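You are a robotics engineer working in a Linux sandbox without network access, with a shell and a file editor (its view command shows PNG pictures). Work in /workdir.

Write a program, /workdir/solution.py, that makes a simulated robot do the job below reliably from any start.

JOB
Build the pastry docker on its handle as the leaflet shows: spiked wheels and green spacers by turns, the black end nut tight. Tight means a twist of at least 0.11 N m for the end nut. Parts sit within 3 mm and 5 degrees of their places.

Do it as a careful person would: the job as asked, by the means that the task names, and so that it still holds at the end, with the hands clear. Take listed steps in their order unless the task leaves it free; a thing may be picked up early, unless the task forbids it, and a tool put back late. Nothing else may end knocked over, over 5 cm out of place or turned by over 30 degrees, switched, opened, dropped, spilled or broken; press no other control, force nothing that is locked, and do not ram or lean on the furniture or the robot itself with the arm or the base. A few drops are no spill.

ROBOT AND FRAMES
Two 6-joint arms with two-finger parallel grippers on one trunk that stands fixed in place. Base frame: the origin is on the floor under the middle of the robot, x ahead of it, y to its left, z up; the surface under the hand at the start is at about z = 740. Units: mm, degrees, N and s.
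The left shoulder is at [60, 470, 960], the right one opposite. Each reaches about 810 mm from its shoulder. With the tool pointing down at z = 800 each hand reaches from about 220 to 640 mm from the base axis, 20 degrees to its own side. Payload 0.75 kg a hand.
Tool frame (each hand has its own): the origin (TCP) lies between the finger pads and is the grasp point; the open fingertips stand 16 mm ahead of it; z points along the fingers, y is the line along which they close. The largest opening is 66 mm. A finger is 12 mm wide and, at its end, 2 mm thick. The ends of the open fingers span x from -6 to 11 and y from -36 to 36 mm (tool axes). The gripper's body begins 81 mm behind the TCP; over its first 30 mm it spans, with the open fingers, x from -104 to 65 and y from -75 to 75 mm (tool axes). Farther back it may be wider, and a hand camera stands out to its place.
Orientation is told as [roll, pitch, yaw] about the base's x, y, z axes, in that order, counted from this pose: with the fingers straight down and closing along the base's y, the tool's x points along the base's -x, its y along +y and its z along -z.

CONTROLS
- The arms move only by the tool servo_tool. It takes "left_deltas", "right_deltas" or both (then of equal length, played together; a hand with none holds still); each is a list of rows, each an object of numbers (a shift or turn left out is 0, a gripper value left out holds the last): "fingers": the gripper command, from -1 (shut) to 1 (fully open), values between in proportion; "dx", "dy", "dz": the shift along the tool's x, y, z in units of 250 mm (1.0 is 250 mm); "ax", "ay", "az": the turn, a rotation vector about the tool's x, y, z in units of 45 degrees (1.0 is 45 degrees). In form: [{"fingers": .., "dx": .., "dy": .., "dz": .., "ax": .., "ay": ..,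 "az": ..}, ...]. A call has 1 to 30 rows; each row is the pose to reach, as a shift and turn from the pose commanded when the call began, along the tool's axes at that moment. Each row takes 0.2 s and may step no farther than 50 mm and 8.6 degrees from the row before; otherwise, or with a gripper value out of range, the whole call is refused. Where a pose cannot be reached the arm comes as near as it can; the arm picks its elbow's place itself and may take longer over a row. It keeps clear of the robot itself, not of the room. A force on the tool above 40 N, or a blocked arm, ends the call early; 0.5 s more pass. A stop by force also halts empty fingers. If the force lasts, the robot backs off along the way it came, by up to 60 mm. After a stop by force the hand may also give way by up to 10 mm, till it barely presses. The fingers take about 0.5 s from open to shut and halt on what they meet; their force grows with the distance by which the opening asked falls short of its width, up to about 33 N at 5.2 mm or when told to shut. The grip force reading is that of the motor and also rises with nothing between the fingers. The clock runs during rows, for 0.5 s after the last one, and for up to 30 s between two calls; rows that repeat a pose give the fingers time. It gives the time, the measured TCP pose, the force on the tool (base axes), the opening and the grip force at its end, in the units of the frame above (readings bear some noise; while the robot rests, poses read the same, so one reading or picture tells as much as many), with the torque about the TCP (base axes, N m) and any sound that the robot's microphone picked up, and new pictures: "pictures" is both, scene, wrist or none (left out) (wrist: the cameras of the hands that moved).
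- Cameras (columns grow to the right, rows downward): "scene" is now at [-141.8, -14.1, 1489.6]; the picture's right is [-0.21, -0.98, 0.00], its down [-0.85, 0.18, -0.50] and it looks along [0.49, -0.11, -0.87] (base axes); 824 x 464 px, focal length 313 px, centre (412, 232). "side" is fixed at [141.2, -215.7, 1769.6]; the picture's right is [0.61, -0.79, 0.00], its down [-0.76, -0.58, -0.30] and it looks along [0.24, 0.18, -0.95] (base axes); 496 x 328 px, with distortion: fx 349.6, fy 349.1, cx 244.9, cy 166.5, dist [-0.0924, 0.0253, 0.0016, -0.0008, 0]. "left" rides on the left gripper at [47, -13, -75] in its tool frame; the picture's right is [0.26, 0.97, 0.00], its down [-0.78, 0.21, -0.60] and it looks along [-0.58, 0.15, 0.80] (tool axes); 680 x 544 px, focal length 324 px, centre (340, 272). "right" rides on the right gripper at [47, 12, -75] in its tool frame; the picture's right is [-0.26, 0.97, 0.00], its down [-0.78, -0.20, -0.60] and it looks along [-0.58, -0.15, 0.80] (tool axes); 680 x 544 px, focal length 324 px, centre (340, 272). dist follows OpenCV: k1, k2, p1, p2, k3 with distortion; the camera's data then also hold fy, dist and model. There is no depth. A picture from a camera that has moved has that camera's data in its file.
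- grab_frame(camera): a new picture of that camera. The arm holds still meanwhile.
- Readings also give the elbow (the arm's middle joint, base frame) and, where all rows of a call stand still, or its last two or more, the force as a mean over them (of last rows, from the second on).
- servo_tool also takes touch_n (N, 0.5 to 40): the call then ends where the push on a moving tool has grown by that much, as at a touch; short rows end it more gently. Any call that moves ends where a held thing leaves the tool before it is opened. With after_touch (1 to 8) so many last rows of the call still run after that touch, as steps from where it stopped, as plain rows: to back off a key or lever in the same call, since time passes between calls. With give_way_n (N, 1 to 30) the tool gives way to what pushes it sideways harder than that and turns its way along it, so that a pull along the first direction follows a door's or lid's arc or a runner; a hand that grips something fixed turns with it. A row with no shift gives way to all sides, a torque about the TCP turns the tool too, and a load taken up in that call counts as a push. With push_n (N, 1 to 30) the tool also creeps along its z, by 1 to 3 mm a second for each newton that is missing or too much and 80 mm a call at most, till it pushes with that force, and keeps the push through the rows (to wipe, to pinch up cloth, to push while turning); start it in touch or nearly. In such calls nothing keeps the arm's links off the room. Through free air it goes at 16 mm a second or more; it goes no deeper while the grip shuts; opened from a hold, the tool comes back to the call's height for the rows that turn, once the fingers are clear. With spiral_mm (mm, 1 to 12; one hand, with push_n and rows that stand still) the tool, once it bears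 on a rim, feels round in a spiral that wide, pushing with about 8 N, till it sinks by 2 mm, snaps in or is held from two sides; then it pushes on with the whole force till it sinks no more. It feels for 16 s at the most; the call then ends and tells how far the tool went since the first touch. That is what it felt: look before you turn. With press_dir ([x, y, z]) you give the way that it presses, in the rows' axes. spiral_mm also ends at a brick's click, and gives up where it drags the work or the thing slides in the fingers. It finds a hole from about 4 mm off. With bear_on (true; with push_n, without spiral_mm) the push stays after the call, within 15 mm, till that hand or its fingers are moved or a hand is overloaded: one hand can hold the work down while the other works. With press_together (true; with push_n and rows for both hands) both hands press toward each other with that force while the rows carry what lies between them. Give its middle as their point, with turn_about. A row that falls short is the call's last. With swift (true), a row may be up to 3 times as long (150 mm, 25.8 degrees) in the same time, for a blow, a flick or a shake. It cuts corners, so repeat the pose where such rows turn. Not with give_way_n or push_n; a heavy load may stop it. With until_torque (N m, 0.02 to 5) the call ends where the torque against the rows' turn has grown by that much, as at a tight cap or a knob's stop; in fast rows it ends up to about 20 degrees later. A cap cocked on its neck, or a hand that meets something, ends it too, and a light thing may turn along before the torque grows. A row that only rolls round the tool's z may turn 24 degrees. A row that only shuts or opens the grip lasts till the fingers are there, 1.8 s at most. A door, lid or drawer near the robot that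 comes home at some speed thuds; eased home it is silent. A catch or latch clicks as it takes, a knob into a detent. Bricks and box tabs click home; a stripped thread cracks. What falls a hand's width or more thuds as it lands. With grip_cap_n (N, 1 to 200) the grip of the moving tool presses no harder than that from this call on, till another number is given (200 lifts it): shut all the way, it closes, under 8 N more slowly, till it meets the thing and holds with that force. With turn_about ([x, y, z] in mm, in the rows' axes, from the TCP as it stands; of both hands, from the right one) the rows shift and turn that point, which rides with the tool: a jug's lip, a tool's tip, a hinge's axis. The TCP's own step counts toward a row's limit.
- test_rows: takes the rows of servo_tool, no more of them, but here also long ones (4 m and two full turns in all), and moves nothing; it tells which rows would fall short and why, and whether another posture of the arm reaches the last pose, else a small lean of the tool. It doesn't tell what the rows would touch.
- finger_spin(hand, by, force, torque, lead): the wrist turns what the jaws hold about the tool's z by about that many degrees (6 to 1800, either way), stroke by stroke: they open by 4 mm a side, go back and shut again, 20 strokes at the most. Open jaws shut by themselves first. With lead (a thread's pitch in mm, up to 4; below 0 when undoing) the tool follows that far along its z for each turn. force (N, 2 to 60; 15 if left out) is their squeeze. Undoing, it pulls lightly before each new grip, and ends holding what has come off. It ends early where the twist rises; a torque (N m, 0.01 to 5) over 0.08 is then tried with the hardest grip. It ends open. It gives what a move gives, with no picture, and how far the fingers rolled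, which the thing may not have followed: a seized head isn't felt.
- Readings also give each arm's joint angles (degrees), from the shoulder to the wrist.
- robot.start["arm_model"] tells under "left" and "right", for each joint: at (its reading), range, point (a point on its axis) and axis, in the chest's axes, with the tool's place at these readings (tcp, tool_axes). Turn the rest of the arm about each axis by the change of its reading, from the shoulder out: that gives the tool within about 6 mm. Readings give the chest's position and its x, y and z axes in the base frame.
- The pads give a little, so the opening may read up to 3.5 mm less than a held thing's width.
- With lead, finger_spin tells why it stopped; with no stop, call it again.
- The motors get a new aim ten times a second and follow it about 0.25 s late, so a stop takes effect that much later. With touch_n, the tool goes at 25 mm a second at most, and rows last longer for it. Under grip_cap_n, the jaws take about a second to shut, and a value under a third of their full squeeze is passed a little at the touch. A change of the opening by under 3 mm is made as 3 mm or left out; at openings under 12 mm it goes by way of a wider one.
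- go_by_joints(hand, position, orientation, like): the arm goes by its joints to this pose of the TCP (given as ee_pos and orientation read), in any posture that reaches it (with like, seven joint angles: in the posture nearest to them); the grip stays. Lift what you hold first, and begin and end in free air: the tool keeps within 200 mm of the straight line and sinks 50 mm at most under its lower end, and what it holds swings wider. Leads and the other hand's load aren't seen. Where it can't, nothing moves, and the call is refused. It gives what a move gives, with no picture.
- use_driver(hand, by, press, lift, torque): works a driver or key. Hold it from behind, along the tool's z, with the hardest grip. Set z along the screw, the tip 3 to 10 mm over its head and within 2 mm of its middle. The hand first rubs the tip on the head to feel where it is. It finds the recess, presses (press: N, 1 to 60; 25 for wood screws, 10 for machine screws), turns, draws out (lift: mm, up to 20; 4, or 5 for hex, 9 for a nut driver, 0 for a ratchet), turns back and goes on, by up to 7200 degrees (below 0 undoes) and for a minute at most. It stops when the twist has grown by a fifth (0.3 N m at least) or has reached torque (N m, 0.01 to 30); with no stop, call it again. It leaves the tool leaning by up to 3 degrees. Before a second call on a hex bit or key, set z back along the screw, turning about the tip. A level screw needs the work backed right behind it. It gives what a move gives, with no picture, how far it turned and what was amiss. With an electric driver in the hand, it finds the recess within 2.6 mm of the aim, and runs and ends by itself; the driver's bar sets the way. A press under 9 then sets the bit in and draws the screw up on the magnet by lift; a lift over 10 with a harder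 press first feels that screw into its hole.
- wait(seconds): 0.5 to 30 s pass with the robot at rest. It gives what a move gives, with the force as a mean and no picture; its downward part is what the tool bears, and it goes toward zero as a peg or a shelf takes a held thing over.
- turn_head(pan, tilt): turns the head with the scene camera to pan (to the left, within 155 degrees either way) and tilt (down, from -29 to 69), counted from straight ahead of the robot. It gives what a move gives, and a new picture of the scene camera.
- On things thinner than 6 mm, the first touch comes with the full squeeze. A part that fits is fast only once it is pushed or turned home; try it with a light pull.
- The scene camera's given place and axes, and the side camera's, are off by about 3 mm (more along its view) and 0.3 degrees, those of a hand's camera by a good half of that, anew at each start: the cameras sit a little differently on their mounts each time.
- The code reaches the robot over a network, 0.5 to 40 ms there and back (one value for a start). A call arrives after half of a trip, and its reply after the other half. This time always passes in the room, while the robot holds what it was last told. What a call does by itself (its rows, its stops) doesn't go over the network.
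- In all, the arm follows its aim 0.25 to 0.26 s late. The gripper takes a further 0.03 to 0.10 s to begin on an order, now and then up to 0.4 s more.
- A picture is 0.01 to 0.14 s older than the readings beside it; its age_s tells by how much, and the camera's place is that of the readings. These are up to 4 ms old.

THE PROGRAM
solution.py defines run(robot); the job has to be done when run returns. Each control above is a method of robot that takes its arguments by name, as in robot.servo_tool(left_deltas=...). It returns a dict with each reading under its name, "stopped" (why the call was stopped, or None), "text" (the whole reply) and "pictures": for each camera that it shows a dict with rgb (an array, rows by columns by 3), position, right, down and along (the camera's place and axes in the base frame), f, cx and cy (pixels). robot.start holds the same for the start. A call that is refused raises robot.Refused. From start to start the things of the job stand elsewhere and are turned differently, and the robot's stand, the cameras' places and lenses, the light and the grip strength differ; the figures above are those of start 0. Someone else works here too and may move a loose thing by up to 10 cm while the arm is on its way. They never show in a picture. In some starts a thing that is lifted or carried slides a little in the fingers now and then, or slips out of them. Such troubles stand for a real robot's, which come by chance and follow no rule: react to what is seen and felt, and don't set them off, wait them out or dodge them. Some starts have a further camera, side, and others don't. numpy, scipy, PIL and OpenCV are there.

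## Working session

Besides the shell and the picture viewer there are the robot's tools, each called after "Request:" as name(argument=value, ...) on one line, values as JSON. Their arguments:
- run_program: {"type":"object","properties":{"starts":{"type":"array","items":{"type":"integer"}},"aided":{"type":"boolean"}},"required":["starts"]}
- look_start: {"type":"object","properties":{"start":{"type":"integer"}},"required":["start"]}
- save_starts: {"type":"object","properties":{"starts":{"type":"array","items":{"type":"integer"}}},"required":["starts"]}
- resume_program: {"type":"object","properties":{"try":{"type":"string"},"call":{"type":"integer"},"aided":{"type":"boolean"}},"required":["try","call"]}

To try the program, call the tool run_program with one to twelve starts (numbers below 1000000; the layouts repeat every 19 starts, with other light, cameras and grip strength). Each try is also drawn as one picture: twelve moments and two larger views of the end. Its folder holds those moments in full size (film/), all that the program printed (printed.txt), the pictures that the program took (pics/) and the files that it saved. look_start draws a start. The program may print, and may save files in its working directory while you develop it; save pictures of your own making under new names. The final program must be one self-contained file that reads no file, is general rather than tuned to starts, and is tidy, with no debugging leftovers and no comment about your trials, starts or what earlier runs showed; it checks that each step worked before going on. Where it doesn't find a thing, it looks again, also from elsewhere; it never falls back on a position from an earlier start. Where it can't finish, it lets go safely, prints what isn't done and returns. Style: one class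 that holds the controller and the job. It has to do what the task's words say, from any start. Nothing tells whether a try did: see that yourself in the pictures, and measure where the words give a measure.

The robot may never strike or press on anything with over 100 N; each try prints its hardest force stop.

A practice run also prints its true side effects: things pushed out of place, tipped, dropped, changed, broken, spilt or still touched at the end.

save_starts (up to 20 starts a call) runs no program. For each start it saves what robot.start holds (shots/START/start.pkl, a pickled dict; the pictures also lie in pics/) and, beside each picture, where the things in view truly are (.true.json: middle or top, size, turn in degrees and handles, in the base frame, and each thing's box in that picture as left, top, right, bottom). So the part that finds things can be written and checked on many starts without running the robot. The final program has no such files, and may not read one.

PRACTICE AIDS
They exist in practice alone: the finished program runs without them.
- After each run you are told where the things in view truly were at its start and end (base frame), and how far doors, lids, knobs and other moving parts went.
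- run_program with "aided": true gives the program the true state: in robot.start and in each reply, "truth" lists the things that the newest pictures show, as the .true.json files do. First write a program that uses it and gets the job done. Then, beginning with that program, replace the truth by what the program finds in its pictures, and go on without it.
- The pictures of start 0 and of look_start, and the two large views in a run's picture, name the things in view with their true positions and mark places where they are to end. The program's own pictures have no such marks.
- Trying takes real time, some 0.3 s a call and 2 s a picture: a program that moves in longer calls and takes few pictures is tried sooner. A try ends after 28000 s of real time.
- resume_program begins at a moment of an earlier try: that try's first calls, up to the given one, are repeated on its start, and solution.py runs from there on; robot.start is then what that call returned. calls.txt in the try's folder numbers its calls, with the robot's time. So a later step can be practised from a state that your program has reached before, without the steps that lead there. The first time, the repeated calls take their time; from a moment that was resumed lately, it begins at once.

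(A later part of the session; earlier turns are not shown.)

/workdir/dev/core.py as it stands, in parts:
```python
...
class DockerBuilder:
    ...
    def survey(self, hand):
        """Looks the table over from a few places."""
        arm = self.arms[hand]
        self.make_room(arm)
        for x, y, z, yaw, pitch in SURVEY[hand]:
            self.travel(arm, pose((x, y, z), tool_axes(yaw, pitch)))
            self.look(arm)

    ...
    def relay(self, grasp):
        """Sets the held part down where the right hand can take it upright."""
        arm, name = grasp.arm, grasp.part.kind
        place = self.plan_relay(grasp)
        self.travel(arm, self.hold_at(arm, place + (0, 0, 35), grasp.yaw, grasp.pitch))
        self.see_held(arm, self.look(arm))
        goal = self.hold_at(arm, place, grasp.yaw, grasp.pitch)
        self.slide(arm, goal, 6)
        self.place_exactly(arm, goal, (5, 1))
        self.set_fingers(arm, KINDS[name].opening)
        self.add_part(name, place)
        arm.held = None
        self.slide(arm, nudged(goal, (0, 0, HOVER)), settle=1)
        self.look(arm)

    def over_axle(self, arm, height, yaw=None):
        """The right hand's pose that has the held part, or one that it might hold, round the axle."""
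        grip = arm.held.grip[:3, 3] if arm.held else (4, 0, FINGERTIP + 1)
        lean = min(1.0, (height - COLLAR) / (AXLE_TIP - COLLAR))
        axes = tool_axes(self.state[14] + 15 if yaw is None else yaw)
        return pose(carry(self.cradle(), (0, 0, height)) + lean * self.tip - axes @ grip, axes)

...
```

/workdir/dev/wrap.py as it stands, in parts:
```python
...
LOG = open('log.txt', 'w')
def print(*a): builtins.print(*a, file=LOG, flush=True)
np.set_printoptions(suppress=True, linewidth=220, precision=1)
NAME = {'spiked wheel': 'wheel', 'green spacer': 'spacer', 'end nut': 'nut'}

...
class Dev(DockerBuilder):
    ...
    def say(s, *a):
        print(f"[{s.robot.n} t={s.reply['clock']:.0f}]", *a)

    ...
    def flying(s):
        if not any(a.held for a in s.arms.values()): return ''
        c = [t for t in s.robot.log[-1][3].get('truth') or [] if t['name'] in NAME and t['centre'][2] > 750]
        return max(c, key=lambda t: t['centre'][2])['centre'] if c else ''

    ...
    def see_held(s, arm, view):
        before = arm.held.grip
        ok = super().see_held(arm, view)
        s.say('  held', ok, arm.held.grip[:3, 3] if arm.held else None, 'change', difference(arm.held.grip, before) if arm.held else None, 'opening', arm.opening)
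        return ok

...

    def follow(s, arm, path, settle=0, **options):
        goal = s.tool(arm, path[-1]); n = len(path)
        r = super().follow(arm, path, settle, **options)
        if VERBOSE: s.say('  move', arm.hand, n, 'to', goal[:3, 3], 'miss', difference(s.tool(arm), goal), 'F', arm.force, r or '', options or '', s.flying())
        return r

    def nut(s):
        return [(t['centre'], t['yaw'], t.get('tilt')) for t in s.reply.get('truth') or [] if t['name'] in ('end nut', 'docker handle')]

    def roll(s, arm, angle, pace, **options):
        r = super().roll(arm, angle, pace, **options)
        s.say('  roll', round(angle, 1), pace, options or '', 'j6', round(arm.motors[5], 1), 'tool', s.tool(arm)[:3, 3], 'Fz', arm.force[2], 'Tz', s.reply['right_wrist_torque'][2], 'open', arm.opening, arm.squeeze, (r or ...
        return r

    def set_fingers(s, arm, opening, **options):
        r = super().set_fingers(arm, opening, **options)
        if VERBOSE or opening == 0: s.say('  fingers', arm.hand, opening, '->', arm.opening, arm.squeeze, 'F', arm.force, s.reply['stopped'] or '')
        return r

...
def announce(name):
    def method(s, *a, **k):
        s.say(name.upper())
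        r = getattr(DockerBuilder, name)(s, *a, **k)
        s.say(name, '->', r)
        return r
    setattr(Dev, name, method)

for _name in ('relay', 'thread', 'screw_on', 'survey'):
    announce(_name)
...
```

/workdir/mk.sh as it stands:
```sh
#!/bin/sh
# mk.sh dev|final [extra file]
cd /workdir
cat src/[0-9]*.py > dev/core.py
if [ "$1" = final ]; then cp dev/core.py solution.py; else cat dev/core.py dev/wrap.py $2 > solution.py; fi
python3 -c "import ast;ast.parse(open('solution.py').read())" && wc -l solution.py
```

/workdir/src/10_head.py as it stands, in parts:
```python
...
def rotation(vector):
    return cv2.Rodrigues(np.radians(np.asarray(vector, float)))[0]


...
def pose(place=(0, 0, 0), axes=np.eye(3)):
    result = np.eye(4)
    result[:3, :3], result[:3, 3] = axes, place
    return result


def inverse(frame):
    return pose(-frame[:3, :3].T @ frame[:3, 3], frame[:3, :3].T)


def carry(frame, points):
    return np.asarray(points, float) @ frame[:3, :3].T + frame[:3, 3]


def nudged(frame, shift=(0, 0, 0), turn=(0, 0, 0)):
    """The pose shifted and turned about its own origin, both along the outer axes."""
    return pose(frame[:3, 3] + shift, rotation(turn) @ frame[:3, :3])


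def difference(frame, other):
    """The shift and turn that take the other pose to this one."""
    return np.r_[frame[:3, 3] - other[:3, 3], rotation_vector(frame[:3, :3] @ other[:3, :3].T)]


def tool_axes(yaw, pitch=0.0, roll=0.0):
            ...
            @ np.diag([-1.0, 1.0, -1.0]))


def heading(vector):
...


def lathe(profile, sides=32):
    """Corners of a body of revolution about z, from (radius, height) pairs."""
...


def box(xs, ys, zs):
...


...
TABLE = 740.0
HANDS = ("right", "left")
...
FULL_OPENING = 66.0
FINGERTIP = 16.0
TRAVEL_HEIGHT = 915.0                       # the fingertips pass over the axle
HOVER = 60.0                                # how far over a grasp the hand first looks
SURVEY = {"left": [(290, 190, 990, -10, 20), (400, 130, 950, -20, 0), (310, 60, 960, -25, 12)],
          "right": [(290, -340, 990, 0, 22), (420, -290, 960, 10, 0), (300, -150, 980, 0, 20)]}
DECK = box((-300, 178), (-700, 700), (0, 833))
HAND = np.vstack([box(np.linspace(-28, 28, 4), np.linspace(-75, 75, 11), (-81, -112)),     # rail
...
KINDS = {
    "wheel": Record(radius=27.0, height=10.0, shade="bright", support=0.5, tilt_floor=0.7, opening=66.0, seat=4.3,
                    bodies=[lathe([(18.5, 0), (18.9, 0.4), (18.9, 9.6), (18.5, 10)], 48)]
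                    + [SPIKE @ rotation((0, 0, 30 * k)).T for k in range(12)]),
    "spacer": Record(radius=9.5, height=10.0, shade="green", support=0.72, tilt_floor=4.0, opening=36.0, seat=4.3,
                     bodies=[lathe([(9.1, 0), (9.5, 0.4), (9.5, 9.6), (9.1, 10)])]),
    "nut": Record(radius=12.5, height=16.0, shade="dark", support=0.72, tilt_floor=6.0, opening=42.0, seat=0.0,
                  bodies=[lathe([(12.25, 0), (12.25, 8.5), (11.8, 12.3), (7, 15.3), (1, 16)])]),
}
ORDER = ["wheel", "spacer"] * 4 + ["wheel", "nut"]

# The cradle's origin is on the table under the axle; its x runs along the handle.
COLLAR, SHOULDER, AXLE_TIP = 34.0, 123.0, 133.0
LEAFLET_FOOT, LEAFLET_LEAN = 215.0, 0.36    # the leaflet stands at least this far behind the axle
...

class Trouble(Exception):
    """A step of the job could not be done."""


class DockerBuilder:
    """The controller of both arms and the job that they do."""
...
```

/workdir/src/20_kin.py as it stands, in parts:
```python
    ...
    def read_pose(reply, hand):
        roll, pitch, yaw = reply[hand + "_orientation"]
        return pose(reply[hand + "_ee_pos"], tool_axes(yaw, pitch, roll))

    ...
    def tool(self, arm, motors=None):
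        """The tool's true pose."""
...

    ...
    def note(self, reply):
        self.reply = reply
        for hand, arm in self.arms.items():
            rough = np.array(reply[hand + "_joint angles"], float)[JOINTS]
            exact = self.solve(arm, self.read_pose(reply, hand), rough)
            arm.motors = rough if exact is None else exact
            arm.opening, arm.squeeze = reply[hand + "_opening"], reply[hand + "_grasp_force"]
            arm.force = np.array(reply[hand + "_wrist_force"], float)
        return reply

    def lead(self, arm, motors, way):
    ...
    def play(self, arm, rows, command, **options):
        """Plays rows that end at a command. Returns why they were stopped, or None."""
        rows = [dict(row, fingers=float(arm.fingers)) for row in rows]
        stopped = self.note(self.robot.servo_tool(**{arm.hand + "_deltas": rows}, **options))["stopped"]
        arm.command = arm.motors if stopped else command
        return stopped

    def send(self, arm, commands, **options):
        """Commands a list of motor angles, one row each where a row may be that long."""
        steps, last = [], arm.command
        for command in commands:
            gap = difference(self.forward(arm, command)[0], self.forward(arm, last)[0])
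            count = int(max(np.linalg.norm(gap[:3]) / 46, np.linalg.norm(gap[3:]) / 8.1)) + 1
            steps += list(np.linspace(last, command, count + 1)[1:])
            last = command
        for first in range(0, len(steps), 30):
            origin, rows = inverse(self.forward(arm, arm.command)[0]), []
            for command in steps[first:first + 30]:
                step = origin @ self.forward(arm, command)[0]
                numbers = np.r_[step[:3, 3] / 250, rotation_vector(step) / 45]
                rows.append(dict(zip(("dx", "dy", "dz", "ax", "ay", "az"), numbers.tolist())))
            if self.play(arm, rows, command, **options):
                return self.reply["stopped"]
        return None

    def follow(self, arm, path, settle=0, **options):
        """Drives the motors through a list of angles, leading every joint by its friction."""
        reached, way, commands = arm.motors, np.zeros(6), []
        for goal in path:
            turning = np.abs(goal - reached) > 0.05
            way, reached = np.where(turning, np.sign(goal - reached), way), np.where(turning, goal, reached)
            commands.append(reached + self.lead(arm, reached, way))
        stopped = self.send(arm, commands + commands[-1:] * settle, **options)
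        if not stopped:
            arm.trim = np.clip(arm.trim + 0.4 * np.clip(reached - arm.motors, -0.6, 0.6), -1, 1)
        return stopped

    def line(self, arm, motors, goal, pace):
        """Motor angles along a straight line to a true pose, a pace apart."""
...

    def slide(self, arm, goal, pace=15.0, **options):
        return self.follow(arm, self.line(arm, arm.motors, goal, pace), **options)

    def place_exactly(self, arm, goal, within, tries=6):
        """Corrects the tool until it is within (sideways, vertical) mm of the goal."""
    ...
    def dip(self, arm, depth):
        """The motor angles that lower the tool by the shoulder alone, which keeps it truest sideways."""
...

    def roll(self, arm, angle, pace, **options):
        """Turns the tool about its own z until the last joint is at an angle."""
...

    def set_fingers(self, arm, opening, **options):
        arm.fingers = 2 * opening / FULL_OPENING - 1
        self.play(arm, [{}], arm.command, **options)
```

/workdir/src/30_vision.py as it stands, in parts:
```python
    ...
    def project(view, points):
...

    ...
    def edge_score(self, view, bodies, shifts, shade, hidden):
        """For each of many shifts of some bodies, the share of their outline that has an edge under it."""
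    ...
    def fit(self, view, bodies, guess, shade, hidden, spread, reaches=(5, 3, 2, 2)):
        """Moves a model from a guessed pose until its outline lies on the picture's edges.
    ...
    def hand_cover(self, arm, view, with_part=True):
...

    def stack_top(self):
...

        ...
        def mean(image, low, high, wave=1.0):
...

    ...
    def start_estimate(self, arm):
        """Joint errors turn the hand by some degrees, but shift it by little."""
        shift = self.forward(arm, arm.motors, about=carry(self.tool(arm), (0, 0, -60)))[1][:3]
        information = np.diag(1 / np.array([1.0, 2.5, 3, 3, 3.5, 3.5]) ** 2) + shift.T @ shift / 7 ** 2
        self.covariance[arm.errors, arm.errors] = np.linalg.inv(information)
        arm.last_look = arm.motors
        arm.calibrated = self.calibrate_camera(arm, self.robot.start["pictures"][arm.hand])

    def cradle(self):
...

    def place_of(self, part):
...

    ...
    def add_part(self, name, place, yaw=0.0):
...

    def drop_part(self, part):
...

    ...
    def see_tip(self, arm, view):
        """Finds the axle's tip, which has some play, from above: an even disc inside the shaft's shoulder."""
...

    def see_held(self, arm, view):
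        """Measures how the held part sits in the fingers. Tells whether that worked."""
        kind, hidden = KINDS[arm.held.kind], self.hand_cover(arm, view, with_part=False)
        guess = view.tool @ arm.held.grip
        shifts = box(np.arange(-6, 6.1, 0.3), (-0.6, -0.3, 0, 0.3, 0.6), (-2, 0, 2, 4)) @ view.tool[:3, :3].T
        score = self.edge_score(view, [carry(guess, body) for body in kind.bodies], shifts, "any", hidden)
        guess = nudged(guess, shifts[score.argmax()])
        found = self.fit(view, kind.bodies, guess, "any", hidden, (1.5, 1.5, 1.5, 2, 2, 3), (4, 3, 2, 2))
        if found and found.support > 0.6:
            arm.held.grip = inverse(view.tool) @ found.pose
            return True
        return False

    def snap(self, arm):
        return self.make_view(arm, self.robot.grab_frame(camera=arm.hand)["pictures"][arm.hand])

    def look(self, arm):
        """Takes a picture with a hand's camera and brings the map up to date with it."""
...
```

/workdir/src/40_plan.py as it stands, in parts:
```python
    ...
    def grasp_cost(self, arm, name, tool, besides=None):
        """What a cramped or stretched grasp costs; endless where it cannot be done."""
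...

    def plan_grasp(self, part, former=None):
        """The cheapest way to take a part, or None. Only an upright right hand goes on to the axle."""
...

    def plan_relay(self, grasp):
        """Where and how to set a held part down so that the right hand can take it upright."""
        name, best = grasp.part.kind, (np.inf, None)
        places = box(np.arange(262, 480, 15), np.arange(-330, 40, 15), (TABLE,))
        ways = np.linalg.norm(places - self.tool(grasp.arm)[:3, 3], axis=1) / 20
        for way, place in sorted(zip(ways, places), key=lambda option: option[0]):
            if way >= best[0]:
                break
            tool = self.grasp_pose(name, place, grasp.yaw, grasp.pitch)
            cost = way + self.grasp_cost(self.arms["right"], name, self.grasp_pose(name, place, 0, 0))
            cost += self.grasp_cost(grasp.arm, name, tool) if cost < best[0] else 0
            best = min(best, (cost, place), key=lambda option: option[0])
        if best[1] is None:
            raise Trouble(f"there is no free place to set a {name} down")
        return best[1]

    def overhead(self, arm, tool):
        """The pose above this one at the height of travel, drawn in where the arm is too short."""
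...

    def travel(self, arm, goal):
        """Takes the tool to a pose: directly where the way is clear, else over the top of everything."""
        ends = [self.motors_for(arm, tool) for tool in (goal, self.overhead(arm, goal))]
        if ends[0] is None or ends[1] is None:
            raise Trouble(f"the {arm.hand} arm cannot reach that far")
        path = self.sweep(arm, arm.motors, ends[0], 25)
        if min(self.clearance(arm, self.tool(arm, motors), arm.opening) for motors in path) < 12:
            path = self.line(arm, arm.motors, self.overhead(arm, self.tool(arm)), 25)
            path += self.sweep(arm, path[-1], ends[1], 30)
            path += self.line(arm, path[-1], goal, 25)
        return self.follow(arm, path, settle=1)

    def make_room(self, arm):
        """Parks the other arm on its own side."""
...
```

View /workdir/start0/pics/000_right.png

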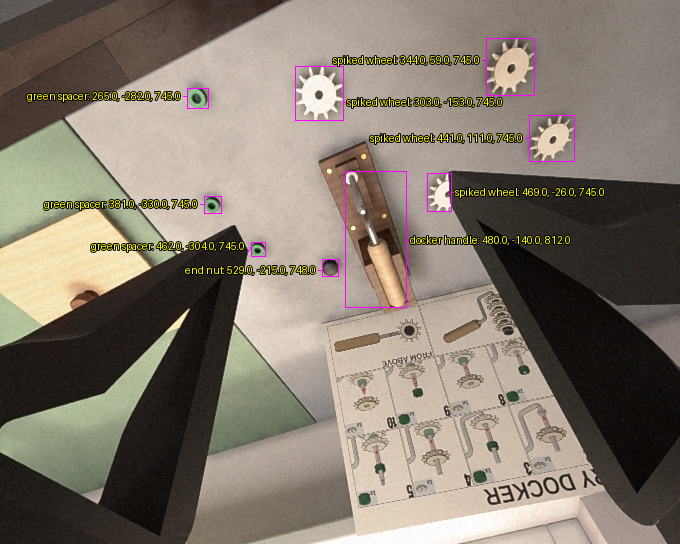

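```bash
cd /workdir && cat > src/50_job.py <<'E'

    # ------------------------------------------------------------ fetching a part

    def survey(self, hand, places):
        """Looks the table over from a few places."""
        arm = self.arms[hand]
        self.make_room(arm)
        for x, y, z, yaw, pitch in places[hand]:
            self.travel(arm, pose((x, y, z), tool_axes(yaw, pitch)))
            self.look(arm)

    def choose(self, name):
        """The best grasp of any part of a kind. What may be a drawing on the leaflet needs a second sighting."""
        depth = inverse(self.cradle())[0]
        grasps = [self.plan_grasp(part) for part in self.parts if part.kind == name and part.failures < 3
                  and (part.seen > 1 or depth @ np.r_[self.place_of(part), 1] < LEAFLET_FOOT - 50)]
        return min((grasp for grasp in grasps if grasp), default=None,
                   key=lambda grasp: grasp.cost + 30 * grasp.part.failures + 100 / (1 + grasp.part.seen) ** 2)

    def find(self, name):
        """A grasp of a part of a kind, if need be after looking the table over again."""
        grasp = self.choose(name)
        for places in (SURVEY, SECOND_SURVEY):
            for hand in reversed(HANDS) if name == "wheel" else HANDS:
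                if not grasp:
                    self.survey(hand, places)
                    grasp = self.choose(name)
        if not grasp:
            raise Setback(f"no {name} was found within reach")
        return grasp

    def pick(self, grasp):
        """Takes a part off the table, looking at it twice on the way. Returns the grasp that holds it."""
        part, arm, kind = grasp.part, grasp.arm, KINDS[grasp.part.kind]
        part.failures += 1
        self.make_room(arm)
        for height in (HOVER, kind.height + 14):
            self.travel(arm, nudged(grasp.tool, (0, 0, height)))
            if not any(other is part for other in self.look(arm).parts):
                raise Setback(f"the {part.kind} is not where it was seen")
            grasp = self.plan_grasp(part, grasp)
            if not grasp or grasp.arm is not arm:
                raise Setback(f"the {part.kind} cannot be taken from here")
            if abs(arm.opening - kind.opening) > 3:
                self.set_fingers(arm, kind.opening)
        self.place_exactly(arm, nudged(grasp.tool, (0, 0, kind.height + 14)), (2.5, 6))
        self.slide(arm, grasp.tool, 6)
        if self.tool(arm)[2, 3] - grasp.tool[2, 3] > 6:
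            raise Setback(f"the fingers do not get down beside the {part.kind}")
        self.place_exactly(arm, grasp.tool, (kind.play, 1.0))
        grip = inverse(self.tool(arm)) @ pose(self.place_of(part), rotation((0, 0, part.yaw)))
        self.take_hold(arm, part.kind, grip)
        self.drop_part(part)
        self.slide(arm, nudged(grasp.tool, (0, 0, 35)), 10, settle=1)
        self.see_held(arm, self.snap(arm))
        return grasp

    def take_hold(self, arm, name, grip):
        self.set_fingers(arm, 0)
        if abs(arm.opening + 1.5 - 2 * KINDS[name].radius) > 4:
            raise Setback(f"the fingers did not close on the {name}")
        arm.held = Record(kind=name, grip=nudged(grip, (0, -grip[1, 3], 0)))

    def let_go(self, arm, opening):
        held, arm.held = arm.held, None
        self.set_fingers(arm, opening)
        return held and self.tool(arm) @ held.grip

    def set_down(self, arm):
        """Sets the held part down where the right hand can take it upright."""
        name = arm.held.kind
        axes = self.tool(arm)[:3, :3]
        yaw, pitch = heading(axes[:, 1]) - 90, np.degrees(np.arcsin(axes[2, 0]))
        place = self.plan_relay(arm, yaw, pitch)
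        axes = tool_axes(yaw, pitch)
        self.travel(arm, pose(place + (0, 0, 35) - axes @ arm.held.grip[:3, 3], axes))
        self.see_held(arm, self.look(arm))
        goal = pose(place - axes @ arm.held.grip[:3, 3], axes)
        self.slide(arm, goal, 6)
        self.place_exactly(arm, goal, (5, 1), tries=3)
        self.let_go(arm, KINDS[name].opening)
        self.add_part(name, place)
        self.slide(arm, nudged(goal, (0, 0, HOVER)), settle=1)
        self.look(arm)

    def fetch(self, name):
        """Gets a part of a kind into the upright right hand."""
        for _ in range(3):
            grasp = self.pick(self.find(name))
            if grasp.direct:
                return
            self.set_down(grasp.arm)
        raise Setback(f"the right hand cannot take the {name} upright")

    # ------------------------------------------------------------ at the axle

    def on_axle(self, height):
        """The point of the axle's line at a height over the table."""
        return carry(self.cradle(), (0, 0, height)) + self.tip * min(1.0, height / AXLE_TIP)

    def over_axle(self, arm, height, yaw=None):
        """The right hand's pose that has the held part, or one that it might hold, round the axle."""
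        grip = arm.held.grip[:3, 3] if arm.held else (4, 0, FINGERTIP + 1)
        axes = tool_axes(self.state[14] + 15 if yaw is None else yaw)
        return pose(self.on_axle(height) - axes @ grip, axes)

    def go_to_axle(self, arm, goal):
        """Brings the hand to the axle, and with the posture the joint errors that were measured there."""
        self.travel(arm, goal)
        self.state[arm.errors], self.state[12:15] = self.state_at_axle[arm.errors], self.state_at_axle[12:15]

    def measure_axle(self):
        """Measures the cradle from the posture in which the right hand works at it."""
        arm = self.arms["right"]
        self.make_room(arm)
        shown = []
        for height in (50, 24, 8):
            self.travel(arm, self.over_axle(arm, AXLE_TIP + height))
            shown.append(self.look(arm).shows_cradle)
        self.state_at_axle = self.state[:15].copy()
        return any(shown[1:])

    def beside_tip(self, arm, yaw, aside=(38, 9.5)):
        """The pose from which the camera looks straight down on the tip, past the held part."""
        axes = self.over_axle(arm, AXLE_TIP, yaw)[:3, :3]
        return pose(self.on_axle(AXLE_TIP + 7) - axes @ (*aside, arm.held.grip[2, 3]), axes)

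    def meet_tip(self, arm, yaw, within, depth):
        """Lines the held part up with the tip by sight and lowers it that far past the tip's end."""
        for aside in ((38, 9.5), (36, 20), (36, -3)):
            self.place_exactly(arm, self.beside_tip(arm, yaw, aside), (3, 3))
            view = self.snap(arm)
            if self.see_held(arm, view) and self.see_tip(arm, view):
                break
        else:
            raise Setback(f"the {arm.held.kind} and the axle's tip cannot be made out")
        goal = self.over_axle(arm, AXLE_TIP + 3.5, yaw)
        goal = nudged(goal, difference(self.tool(arm), self.tool(arm, self.dip(arm, 3.5)))[:3] * (1, 1, 0))
        self.slide(arm, nudged(goal, (0, 0, 1.5)), 12)
        self.place_exactly(arm, goal, (within, 1.5), tries=12)
        self.follow(arm, [self.dip(arm, self.height_of_held(arm) - AXLE_TIP + depth)])

    def height_of_held(self, arm):
        return (self.tool(arm) @ arm.held.grip)[2, 3] - TABLE

    def thread(self, arm):
        """Lowers the held part along the axle on to the stack and lets go of it."""
        self.go_to_axle(arm, self.beside_tip(arm, None))
        low = max(self.stack_top() + 2, LOWEST_RELEASE)
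        for _ in range(4):
            self.meet_tip(arm, None, 1.1, 7)
            if self.height_of_held(arm) < AXLE_TIP - 3.5:
                self.slide(arm, self.over_axle(arm, low), 9)
                if self.height_of_held(arm) < low + 4:
                    self.let_go(arm, FULL_OPENING)
                    return
            self.slide(arm, self.over_axle(arm, AXLE_TIP + 9), 12)
        raise Setback(f"the {arm.held.kind} does not go on the axle")

    def is_on_stack(self, name):
        """Looks whether a part of a kind has come to lie on top of the stack."""
        arm = self.arms["right"]
        for yaw in (15, -15):
            self.place_exactly(arm, self.over_axle(arm, AXLE_TIP + 10, self.state[14] + yaw), (12, 6))
            if self.see_on_stack(arm, self.snap(arm), name):
                return True
        return False

    # ------------------------------------------------------------ the nut

    def start_nut(self, arm):
        """Sets the held nut on the tip and gives it a first turn, until its thread has caught."""
        self.go_to_axle(arm, self.over_axle(arm, AXLE_TIP + 16))
        for _ in range(5):
            self.place_exactly(arm, self.over_axle(arm, AXLE_TIP + 9, self.yaw_of(arm)), (8, 3))
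            self.roll(arm, -STROKE, 23)
            self.meet_tip(arm, self.yaw_of(arm), 0.5, 2.3)
            self.roll(arm, STROKE, 11, until_torque=0.1)
            if self.holds_fast(arm):
                return
        raise Setback("the nut's thread does not catch")

    def yaw_of(self, arm):
        return heading(self.tool(arm)[:3, 1]) - 90

    def holds_fast(self, arm):
        """Pulls lightly on the nut: if its thread has caught, the wheels come along."""
        height, before = self.height_of_held(arm), self.snap(arm)
        for _ in range(4):
            if self.height_of_held(arm) < height + 2.5:
                self.follow(arm, [self.dip(arm, self.height_of_held(arm) - height - 4)])
        if not self.came_along(arm, before, self.snap(arm)):
            return False
        self.follow(arm, [self.dip(arm, self.height_of_held(arm) - height)])
        return True

    def regrip_nut(self, arm, angle):
        """Lets go of the nut, turns the wrist back, finds the nut and takes it round its middle."""
        nut = self.let_go(arm, KINDS["nut"].opening)
        self.roll(arm, angle, 23)
        for _ in range(3):
            seen = self.see_between_fingers(arm, self.snap(arm), "nut", nut)
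            nut = nut if seen is None else seen
            axes = tool_axes(self.yaw_of(arm))
            goal = pose(np.r_[nut[:2, 3], TABLE + NUT_SEAT] - axes @ (KINDS["nut"].seat, 0, FINGERTIP), axes)
            self.place_exactly(arm, goal, (0.9, 1.3))
            if seen is not None:
                break
        self.take_hold(arm, "nut", inverse(self.tool(arm)) @ nut)
        return nut[2, 3] - TABLE

    def tighten_nut(self, arm):
        """Runs the nut down stroke by stroke, then measures its twist in small steps. Returns that twist."""
        idle = []
        for _ in range(16):
            height = self.regrip_nut(arm, -STROKE)
            if height < NUT_SEAT + 2 and idle:
                twists = []
                while len(twists) < 8 and min(twists[-2:] or [0]) < TWIST + 0.06 or len(twists) < 2:
                    self.roll(arm, arm.command[5] + 3, 3)
                    twists.append(arm.twist - np.median(idle))
                    if min(twists[-2:]) < 0.04 and len(twists) > 1:
                        break
                if min(twists[-2:]) >= TWIST + 0.06:
                    return min(twists[-2:])
            if not self.roll(arm, STROKE, 11, until_torque=0.1):
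                idle.append(arm.twist)
        raise Setback("the nut does not get tight")

    # ------------------------------------------------------------ the whole job

    def recover(self):
        """After a setback: sets down what a hand still holds, opens the hands and raises them."""
        for arm in self.arms.values():
            if arm.held:
                self.slide(arm, self.overhead(arm, self.tool(arm)))
                self.set_down(arm)
            elif self.tool(arm)[2, 3] < TRAVEL_HEIGHT - 10:
                if arm.fingers < -0.9:
                    self.set_fingers(arm, 50)
                self.slide(arm, nudged(self.tool(arm), (0, 0, 40)), settle=1)
                self.look(arm)

    def put_on(self, name):
        """Puts the next part on the axle, trying again after each setback."""
        arm = self.arms["right"]
        for _ in range(8):
            try:
                self.recover() if _ else None
                self.fetch(name)
                if name == "nut":
                    return self.start_nut(arm)
                self.thread(arm)
            except Setback as setback:
                print(f"Setback: {setback}.")
            near = np.linalg.norm(self.tool(arm)[:2, 3] - self.on_axle(AXLE_TIP)[:2]) < 25
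            if near and name != "nut" and not arm.held and self.is_on_stack(name):
                return self.stack.append(name)
        raise Setback(f"the {name} could not be put on")

    def build(self):
        for hand in reversed(HANDS):
            self.survey(hand, SURVEY)
        self.measure_axle()
        for name in ORDER:
            self.put_on(name)
        arm = self.arms["right"]
        twist = self.tighten_nut(arm)
        self.let_go(arm, FULL_OPENING)
        self.slide(arm, nudged(self.tool(arm), (0, 0, 60)))
        print(f"Built, twist {twist:.2f} N m")


def run(robot):
    DockerBuilder(robot).build()
E
python3 - <<'E'
import re
p='src/10_head.py'; s=open(p).read()
s=s.replace('''COLLAR, SHOULDER, AXLE_TIP = 34.0, 123.0, 133.0''','''COLLAR, SHOULDER, NUT_SEAT, AXLE_TIP = 34.0, 125.0, 126.0, 133.0
LOWEST_RELEASE = 41.0                       # lower than this, the fingers would meet the cradle''')
s=s.replace('''DECK = box''','''SECOND_SURVEY = {"left": [(250, 120, 900, 10, 8), (440, 230, 920, 15, 0), (430, 30, 930, -35, 5)],
                 "right": [(260, -220, 900, 20, 8), (300, -420, 930, -25, 0), (450, -200, 930, 25, 0)]}
STROKE = 162.0                              # how far the wrist turns the nut, to either side
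DECK = box''')
s=s.replace("opening=66.0, seat=4.3,","opening=66.0, seat=4.3, play=1.8,").replace("opening=36.0, seat=4.3,","opening=36.0, seat=4.3, play=1.8,").replace("opening=42.0, seat=0.0,","opening=42.0, seat=0.5, play=0.9,")
s=s.replace('''ORDER = ["wheel", "spacer"] * 4 + ["wheel", "nut"]
''','''ORDER = ["wheel", "spacer"] * 4 + ["wheel", "nut"]
TWIST = 0.11                                # N m: the nut is tight from here on
''')
s=s.replace('''class Trouble(Exception):
    """A step of the job could not be done."""''','''class Setback(Exception):
    """A step of the job did not work."""''')
open(p,'w').write(s)
for p in ('src/20_kin.py','src/40_plan.py'):
    s=open(p).read().replace('Trouble','Setback'); open(p,'w').write(s)
p='src/20_kin.py'; s=open(p).read()
s=s.replace('''        """Plays rows that end at a command. Returns why they were stopped, or None."""''','''        """Plays rows that end at a command. Tells whether a stop that was asked for ended them."""''')
s=s.replace('''        arm.command = arm.motors if stopped else command
        return stopped
''','''        arm.command = arm.motors if stopped else command
        if arm.held and arm.opening < 2 * KINDS[arm.held.kind].radius - 9:
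            name, arm.held = arm.held.kind, None
            raise Setback(f"the {name} slipped out of the {arm.hand} hand")
        if stopped and not options:
            raise Setback(f"the {arm.hand} arm was stopped")
        return bool(stopped)
''')
s=s.replace('''            if self.play(arm, rows, command, **options):
                return self.reply["stopped"]
        return None
''','''            self.play(arm, rows, command)
''').replace("def send(self, arm, commands, **options):","def send(self, arm, commands):")
s=s.replace('''        stopped = self.send(arm, commands + commands[-1:] * settle, **options)
        if not stopped:
            arm.trim = np.clip(arm.trim + 0.4 * np.clip(reached - arm.motors, -0.6, 0.6), -1, 1)
        return stopped
''','''        self.send(arm, commands + commands[-1:] * settle)
        arm.trim = np.clip(arm.trim + 0.4 * np.clip(reached - arm.motors, -0.6, 0.6), -1, 1)
''').replace("def follow(self, arm, path, settle=0, **options):","def follow(self, arm, path, settle=0):")
s=s.replace('''    def slide(self, arm, goal, pace=15.0, **options):
        return self.follow(arm, self.line(arm, arm.motors, goal, pace), **options)''','''    def slide(self, arm, goal, pace=15.0, settle=0):
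        self.follow(arm, self.line(arm, arm.motors, goal, pace), settle)''')
s=s.replace("def set_fingers(self, arm, opening, **options):","def set_fingers(self, arm, opening):").replace("self.play(arm, [{}], arm.command, **options)","self.play(arm, [{}], arm.command)")
s=s.replace('''            arm.force = np.array(reply[hand + "_wrist_force"], float)
''','''            arm.force = np.array(reply[hand + "_wrist_force"], float)
            arm.twist = reply[hand + "_wrist_torque"][2]
''')
open(p,'w').write(s)
p='src/40_plan.py'; s=open(p).read()
s=s.replace('''    def plan_relay(self, grasp):
        """Where and how to set a held part down so that the right hand can take it upright."""
        name, best = grasp.part.kind, (np.inf, None)''','''    def plan_relay(self, arm, yaw, pitch):
        """Where to set a held part down so that the right hand can take it upright."""
        name, best = arm.held.kind, (np.inf, None)''').replace("self.tool(grasp.arm)","self.tool(arm)").replace("grasp.yaw, grasp.pitch","yaw, pitch").replace("self.grasp_cost(grasp.arm,","self.grasp_cost(arm,")
s=s.replace("        return self.follow(arm, path, settle=1)","        self.follow(arm, path, settle=1)")
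open(p,'w').write(s)
p='src/30_vision.py'; s=open(p).read()
a=s.index('    def see_held('); b=s.index('    def snap(')
s=s[:a]+'''    def see_between_fingers(self, arm, view, name, guess):
        """The pose of a part that is between the fingers, near a guessed pose, or None."""
        kind, hidden = KINDS[name], self.hand_cover(arm, view, with_part=False)
        across = np.arange(-0.6, 0.7, 0.3) if arm.held else np.arange(-4, 4.1, 0.5)
        shifts = box(np.arange(-6, 6.1, 0.3), across, (-2, 0, 2, 4)) @ view.tool[:3, :3].T
        score = self.edge_score(view, [carry(guess, body) for body in kind.bodies], shifts, "any", hidden)
        found = self.fit(view, kind.bodies, nudged(guess, shifts[score.argmax()]), "any", hidden,
                         (1.5, 1.5, 1.5, 2, 2, 3), (4, 3, 2, 2))
        self.held_score = found and found.support
        return found.pose if found and found.support > 0.6 else None

    def see_held(self, arm, view):
        """Measures how the held part sits in the fingers. Tells whether that worked."""
        seen = self.see_between_fingers(arm, view, arm.held.kind, view.tool @ arm.held.grip)
        if seen is not None:
            arm.held.grip = inverse(view.tool) @ seen
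        return seen is not None

    def sample(self, view, points):
        pixels = self.project(view, points)[0][None] - 0.5
        return cv2.remap(view.rgb, pixels.astype(np.float32), None, cv2.INTER_LINEAR)[0]

    def see_on_stack(self, arm, view, name):
        """Whether the colours round the axle show a part of a kind on top of the stack."""
        top = self.on_axle(self.stack_top() + KINDS[name].height)
        red, green, blue = self.sample(view, top + lathe([(6.8, 0), (8, 0)])).T
        greenish = np.mean(green - np.maximum(red, blue) > 0.06 * green)
        red, green, blue = self.sample(view, top + lathe([(12, 0), (16, 0)])).T
        pale = np.mean(red - blue < 0.2 * (red + blue))
        self.stack_score = greenish, pale
        return greenish > 0.35 if name == "spacer" else greenish < 0.1 and pale > 0.6

    def came_along(self, arm, before, after):
        """Whether the top wheel moved with the hand between two pictures, rather than staying behind."""
        points = self.on_axle(self.stack_top() - 3) + lathe([(r, 0) for r in np.arange(16, 29, 0.5)], 240)
        for view in (before, after):
            column, row = self.project(view, points)[0].astype(int).T
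            points = points[~self.hand_cover(arm, view)[row, column]]
        seen = self.sample(before, points).ravel()
        carried = carry(after.tool @ inverse(before.tool), points)
        along, behind = (np.corrcoef(seen, self.sample(after, places).ravel())[0, 1] for places in (carried, points))
        self.along_score = along, behind
        return along > behind

'''+s[b:]
open(p,'w').write(s)
p='dev/wrap.py'; s=open(p).read()
s=s.replace("def follow(s, arm, path, settle=0, **options):","def follow(s, arm, path, settle=0):").replace("super().follow(arm, path, settle, **options)","super().follow(arm, path, settle)").replace("r or '', options or '', s.flying())","s.flying())")
s=s.replace("(r or '')[:70]","r or ''")
s=s.replace("def set_fingers(s, arm, opening, **options):","def set_fingers(s, arm, opening):").replace("super().set_fingers(arm, opening, **options)","super().set_fingers(arm, opening)")
s=s.replace("s.say('  held', ok,","s.say('  held', ok, s.held_score and round(s.held_score, 2),")
s=s.replace("    def nut(s):","""    def see_on_stack(s, arm, view, name):
        r = super().see_on_stack(arm, view, name)
        s.say('  stack', name, r, np.round(s.stack_score, 2).tolist())
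        return r

    def came_along(s, *a):
        r = super().came_along(*a)
        s.say('  along', r, np.round(s.along_score, 3).tolist(), s.nut())
        return r

    def nut(s):""")
s=s.replace("('relay', 'thread', 'screw_on', 'survey')","('set_down', 'thread', 'start_nut', 'regrip_nut', 'tighten_nut', 'survey', 'recover')")
s=s.replace("        s.say(name, '->', r)\n","        if r is not None: s.say(name, '->', r)\n")
s=s.replace("def print(*a): builtins.print(*a, file=LOG, flush=True)","""def print(*a):
    builtins.print(*a, file=LOG, flush=True)
    if str(a[0])[:1].isupper() and not str(a[0]).startswith('Trace'): builtins.print(*a)""")
open(p,'w').write(s)
E
./mk.sh dev
```

```text
1334 solution.py
```

Request:
run_program(starts=[1,2,3,5], aided=true)

```text
start 1: the program ran to its end; ended at 551 s after 437 calls; force stops 0; side effects: none; picture: runs/015_start1/film.png
truly, at the start (base frame, mm): spiked wheel middle [250.0, -32.0, 745.0], turned -128.0 degrees; green spacer middle [291.0, -214.0, 745.0], turned 69.0 degrees; spiked wheel middle [336.0, 144.0, 745.0], turned -43.0 degrees; green spacer middle [339.0, -227.0, 745.0], turned -13.0 degrees; spiked wheel middle [428.0, 5.0, 745.0], turned -111.0 degrees; green spacer middle [510.0, -212.0, 745.0], turned 87.0 degrees; spiked wheel middle [451.0, 119.0, 745.0], turned -16.0 degrees; green spacer middle [238.0, -252.0, 745.0], turned 126.0 degrees; spiked wheel middle [531.0, 45.0, 745.0], turned -87.0 degrees; end nut middle [433.0, -223.0, 748.0], turned -71.0 degrees; docker handle middle [444.0, -118.0, 812.0], turned -95.0 degrees; large thumb nut middle [358.0, 331.0, 748.0], turned -95.0 degrees; docker leaflet middle [715.0, -142.0, 873.0], turned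 -98.0 degrees; screw spindle middle [480.0, 351.0, 774.0], turned -95.0 degrees; large thumb nut middle [363.0, 391.0, 748.0], turned -95.0 degrees
truly, at the end (base frame, mm): spiked wheel middle [359.0, -110.0, 779.0], turned -125.0 degrees; green spacer middle [359.0, -110.0, 809.0], turned 77.0 degrees; spiked wheel middle [359.0, -109.0, 838.0], turned -36.0 degrees; spiked wheel middle [359.0, -110.0, 799.0], turned -95.0 degrees; green spacer middle [359.0, -109.0, 828.0], turned 30.0 degrees; spiked wheel middle [359.0, -110.0, 818.0], turned -6.0 degrees; green spacer middle [359.0, -109.0, 848.0], turned 162.0 degrees; spiked wheel middle [359.0, -109.0, 858.0], turned -70.0 degrees; end nut middle [359.0, -109.0, 874.0], turned 140.0 degrees; docker handle middle [443.0, -118.0, 812.0], turned -95.0 degrees; large thumb nut middle [358.0, 331.0, 748.0], turned -95.0 degrees; large thumb nut middle [363.0, 391.0, 748.0], turned -95.0 degrees; screw spindle middle [480.0, 351.0, 774.0], turned -95.0 degrees; press bridge middle [319.0, 525.0, 749.0], turned -95.0 degrees; spindle block middle [480.0, 351.0, 757.0], turned -95.0 degrees; press stand middle [455.0, 533.0, 820.0], turned -95.0 degrees
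Setback: the wheel and the axle's tip cannot be made out.
Built, twist 0.35 N m

start 2: the program ran to its end; ended at 472 s after 371 calls; force stops 0; side effects: none; picture: runs/015_start2/film.png
truly, at the start (base frame, mm): spiked wheel middle [296.0, -36.0, 745.0], turned -126.0 degrees; green spacer middle [298.0, -167.0, 745.0], turned -52.0 degrees; spiked wheel middle [312.0, 86.0, 745.0], turned -66.0 degrees; green spacer middle [396.0, -351.0, 745.0], turned 146.0 degrees; spiked wheel middle [397.0, -31.0, 745.0], turned -52.0 degrees; green spacer middle [352.0, -248.0, 745.0], turned -14.0 degrees; spiked wheel middle [453.0, 63.0, 745.0], turned 112.0 degrees; green spacer middle [398.0, -252.0, 745.0], turned 108.0 degrees; spiked wheel middle [504.0, -44.0, 745.0], turned 39.0 degrees; end nut middle [500.0, -334.0, 748.0], turned 171.0 degrees; docker handle middle [452.0, -156.0, 812.0], turned -95.0 degrees; large thumb nut middle [366.0, 293.0, 748.0], turned -95.0 degrees; screw spindle middle [488.0, 313.0, 774.0], turned -95.0 degrees; large thumb nut middle [371.0, 353.0, 748.0], turned -95.0 degrees; spindle block middle [488.0, 313.0, 757.0], turned -95.0 degrees; docker leaflet middle [688.0, -130.0, 873.0], turned -92.0 degrees
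truly, at the end (base frame, mm): spiked wheel middle [367.0, -148.0, 799.0], turned -125.0 degrees; green spacer middle [298.0, -167.0, 745.0], turned -52.0 degrees; spiked wheel middle [367.0, -147.0, 839.0], turned -68.0 degrees; green spacer middle [367.0, -148.0, 789.0], turned 157.0 degrees; spiked wheel middle [367.0, -148.0, 779.0], turned -35.0 degrees; green spacer middle [367.0, -147.0, 829.0], turned -18.0 degrees; spiked wheel middle [367.0, -148.0, 819.0], turned 115.0 degrees; green spacer middle [367.0, -147.0, 809.0], turned 119.0 degrees; spiked wheel middle [504.0, -44.0, 745.0], turned 39.0 degrees; end nut middle [500.0, -334.0, 748.0], turned 171.0 degrees; screw spindle middle [488.0, 313.0, 774.0], turned -95.0 degrees; spindle block middle [488.0, 313.0, 757.0], turned -95.0 degrees; large thumb nut middle [366.0, 293.0, 748.0], turned -95.0 degrees; large thumb nut middle [371.0, 353.0, 748.0], turned -95.0 degrees; press stand middle [464.0, 496.0, 820.0], turned -95.0 degrees; docker handle middle [451.0, -155.0, 812.0], turned -95.0 degrees
Setback: the spacer is not where it was seen.
Setback: the spacer is not where it was seen.
Setback: the spacer is not where it was seen.
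Setback: the left arm cannot reach that far.
Setback: the left arm cannot reach that far.
Setback: the left arm cannot reach that far.
Setback: the left arm cannot reach that far.
Setback: the left arm cannot reach that far.
in build
    self.put_on(name)
    ~~~~~~~~~~~^^^^^^
  File "solution.py", line 1147, in put_on
    raise Setback(f"the {name} could not be put on")
<run_path>.Setback: the spacer could not be put on

start 3: the program ran to its end; ended at 442 s after 351 calls; force stops 0; side effects: none; picture: runs/015_start3/film.png
truly, at the start (base frame, mm): spiked wheel middle [270.0, 73.0, 745.0], turned 0.0 degrees; green spacer middle [331.0, -183.0, 745.0], turned 131.0 degrees; spiked wheel middle [422.0, 190.0, 745.0], turned 22.0 degrees; green spacer middle [394.0, -234.0, 745.0], turned -159.0 degrees; spiked wheel middle [409.0, 11.0, 745.0], turned -179.0 degrees; green spacer middle [288.0, -154.0, 745.0], turned -2.0 degrees; spiked wheel middle [425.0, 97.0, 745.0], turned 58.0 degrees; green spacer middle [258.0, -189.0, 745.0], turned -173.0 degrees; spiked wheel middle [496.0, -31.0, 745.0], turned -97.0 degrees; end nut middle [484.0, -207.0, 748.0], turned -54.0 degrees; docker handle middle [417.0, -102.0, 812.0], turned -97.0 degrees; docker leaflet middle [682.0, -139.0, 873.0], turned -82.0 degrees; large thumb nut middle [345.0, 349.0, 748.0], turned -97.0 degrees; screw spindle middle [468.0, 365.0, 774.0], turned -97.0 degrees; large thumb nut middle [352.0, 409.0, 748.0], turned -97.0 degrees; spindle block middle [468.0, 365.0, 757.0], turned -97.0 degrees
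truly, at the end (base frame, mm): spiked wheel middle [335.0, -92.0, 779.0], turned 24.0 degrees; spiked wheel middle [335.0, -93.0, 819.0], turned 26.0 degrees; spiked wheel middle [335.0, -92.0, 838.0], turned 173.0 degrees; green spacer middle [335.0, -93.0, 848.0], turned -61.0 degrees; spiked wheel middle [335.0, -93.0, 799.0], turned 48.0 degrees; spiked wheel middle [495.0, -27.0, 767.0], turned -51.0 degrees; end nut middle [484.0, -207.0, 748.0], turned -54.0 degrees; screw spindle middle [468.0, 365.0, 774.0], turned -97.0 degrees; spindle block middle [468.0, 365.0, 757.0], turned -97.0 degrees; large thumb nut middle [345.0, 349.0, 748.0], turned -97.0 degrees; large thumb nut middle [352.0, 409.0, 748.0], turned -97.0 degrees; wooden tin lid middle [305.0, -513.0, 760.0], turned -97.0 degrees; docker handle middle [418.0, -102.0, 812.0], turned -97.0 degrees; press stand middle [449.0, 549.0, 820.0], turned -97.0 degrees; press bridge middle [313.0, 544.0, 749.0], turned -97.0 degrees; press leaflet middle [746.0, 514.0, 873.0], turned -97.0 degrees
Setback: the fingers did not close on the wheel.
Setback: the wheel is not where it was seen.
Setback: the wheel is not where it was seen.
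Setback: the left arm cannot reach that far.
Setback: the left arm cannot reach that far.
Setback: the left arm cannot reach that far.
Setback: the left arm cannot reach that far.
Setback: the left arm cannot reach that far.
 in build
    self.put_on(name)
    ~~~~~~~~~~~^^^^^^
  File "solution.py", line 1147, in put_on
    raise Setback(f"the {name} could not be put on")
<run_path>.Setback: the wheel could not be put on

start 5: the program ran to its end; ended at 484 s after 381 calls; force stops 0; side effects: none; picture: runs/015_start5/film.png
truly, at the start (base frame, mm): spiked wheel middle [229.0, -117.0, 745.0], turned -114.0 degrees; green spacer middle [377.0, -257.0, 745.0], turned 26.0 degrees; spiked wheel middle [246.0, -36.0, 745.0], turned -90.0 degrees; green spacer middle [253.0, -282.0, 745.0], turned -72.0 degrees; spiked wheel middle [343.0, -65.0, 745.0], turned -50.0 degrees; green spacer middle [403.0, -370.0, 745.0], turned 0.0 degrees; spiked wheel middle [411.0, 97.0, 745.0], turned -18.0 degrees; green spacer middle [282.0, -336.0, 745.0], turned -74.0 degrees; spiked wheel middle [451.0, -16.0, 745.0], turned -73.0 degrees; end nut middle [439.0, -326.0, 748.0], turned -140.0 degrees; docker handle middle [375.0, -171.0, 812.0], turned -96.0 degrees; screw spindle middle [418.0, 297.0, 774.0], turned -96.0 degrees; large thumb nut middle [295.0, 280.0, 748.0], turned -96.0 degrees; spindle block middle [418.0, 297.0, 757.0], turned -96.0 degrees; large thumb nut middle [301.0, 339.0, 748.0], turned -96.0 degrees; docker leaflet middle [622.0, -179.0, 873.0], turned -93.0 degrees
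truly, at the end (base frame, mm): spiked wheel middle [229.0, -117.0, 745.0], turned -114.0 degrees; green spacer middle [291.0, -160.0, 828.0], turned -10.0 degrees; spiked wheel middle [291.0, -160.0, 838.0], turned -95.0 degrees; green spacer middle [291.0, -160.0, 848.0], turned -58.0 degrees; spiked wheel middle [291.0, -162.0, 779.0], turned -35.0 degrees; green spacer middle [291.0, -162.0, 789.0], turned 9.0 degrees; spiked wheel middle [291.0, -161.0, 799.0], turned -5.0 degrees; green spacer middle [291.0, -161.0, 809.0], turned -64.0 degrees; spiked wheel middle [290.0, -161.0, 819.0], turned -67.0 degrees; end nut middle [439.0, -326.0, 748.0], turned -140.0 degrees; screw spindle middle [418.0, 297.0, 774.0], turned -96.0 degrees; spindle block middle [418.0, 297.0, 757.0], turned -96.0 degrees; large thumb nut middle [295.0, 280.0, 748.0], turned -96.0 degrees; large thumb nut middle [301.0, 339.0, 748.0], turned -96.0 degrees; docker handle middle [374.0, -170.0, 812.0], turned -96.0 degrees; press stand middle [396.0, 481.0, 820.0], turned -96.0 degrees
Setback: the left arm cannot reach that far.
Setback: the left arm cannot reach that far.
Setback: the left arm cannot reach that far.
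Setback: the left arm cannot reach that far.
Setback: the left arm cannot reach that far.
Setback: the left arm cannot reach that far.
Setback: the left arm cannot reach that far.
Setback: the left arm cannot reach that far.
 in build
    self.put_on(name)
    ~~~~~~~~~~~^^^^^^
  File "solution.py", line 1147, in put_on
    raise Setback(f"the {name} could not be put on")
<run_path>.Setback: the wheel could not be put on
```

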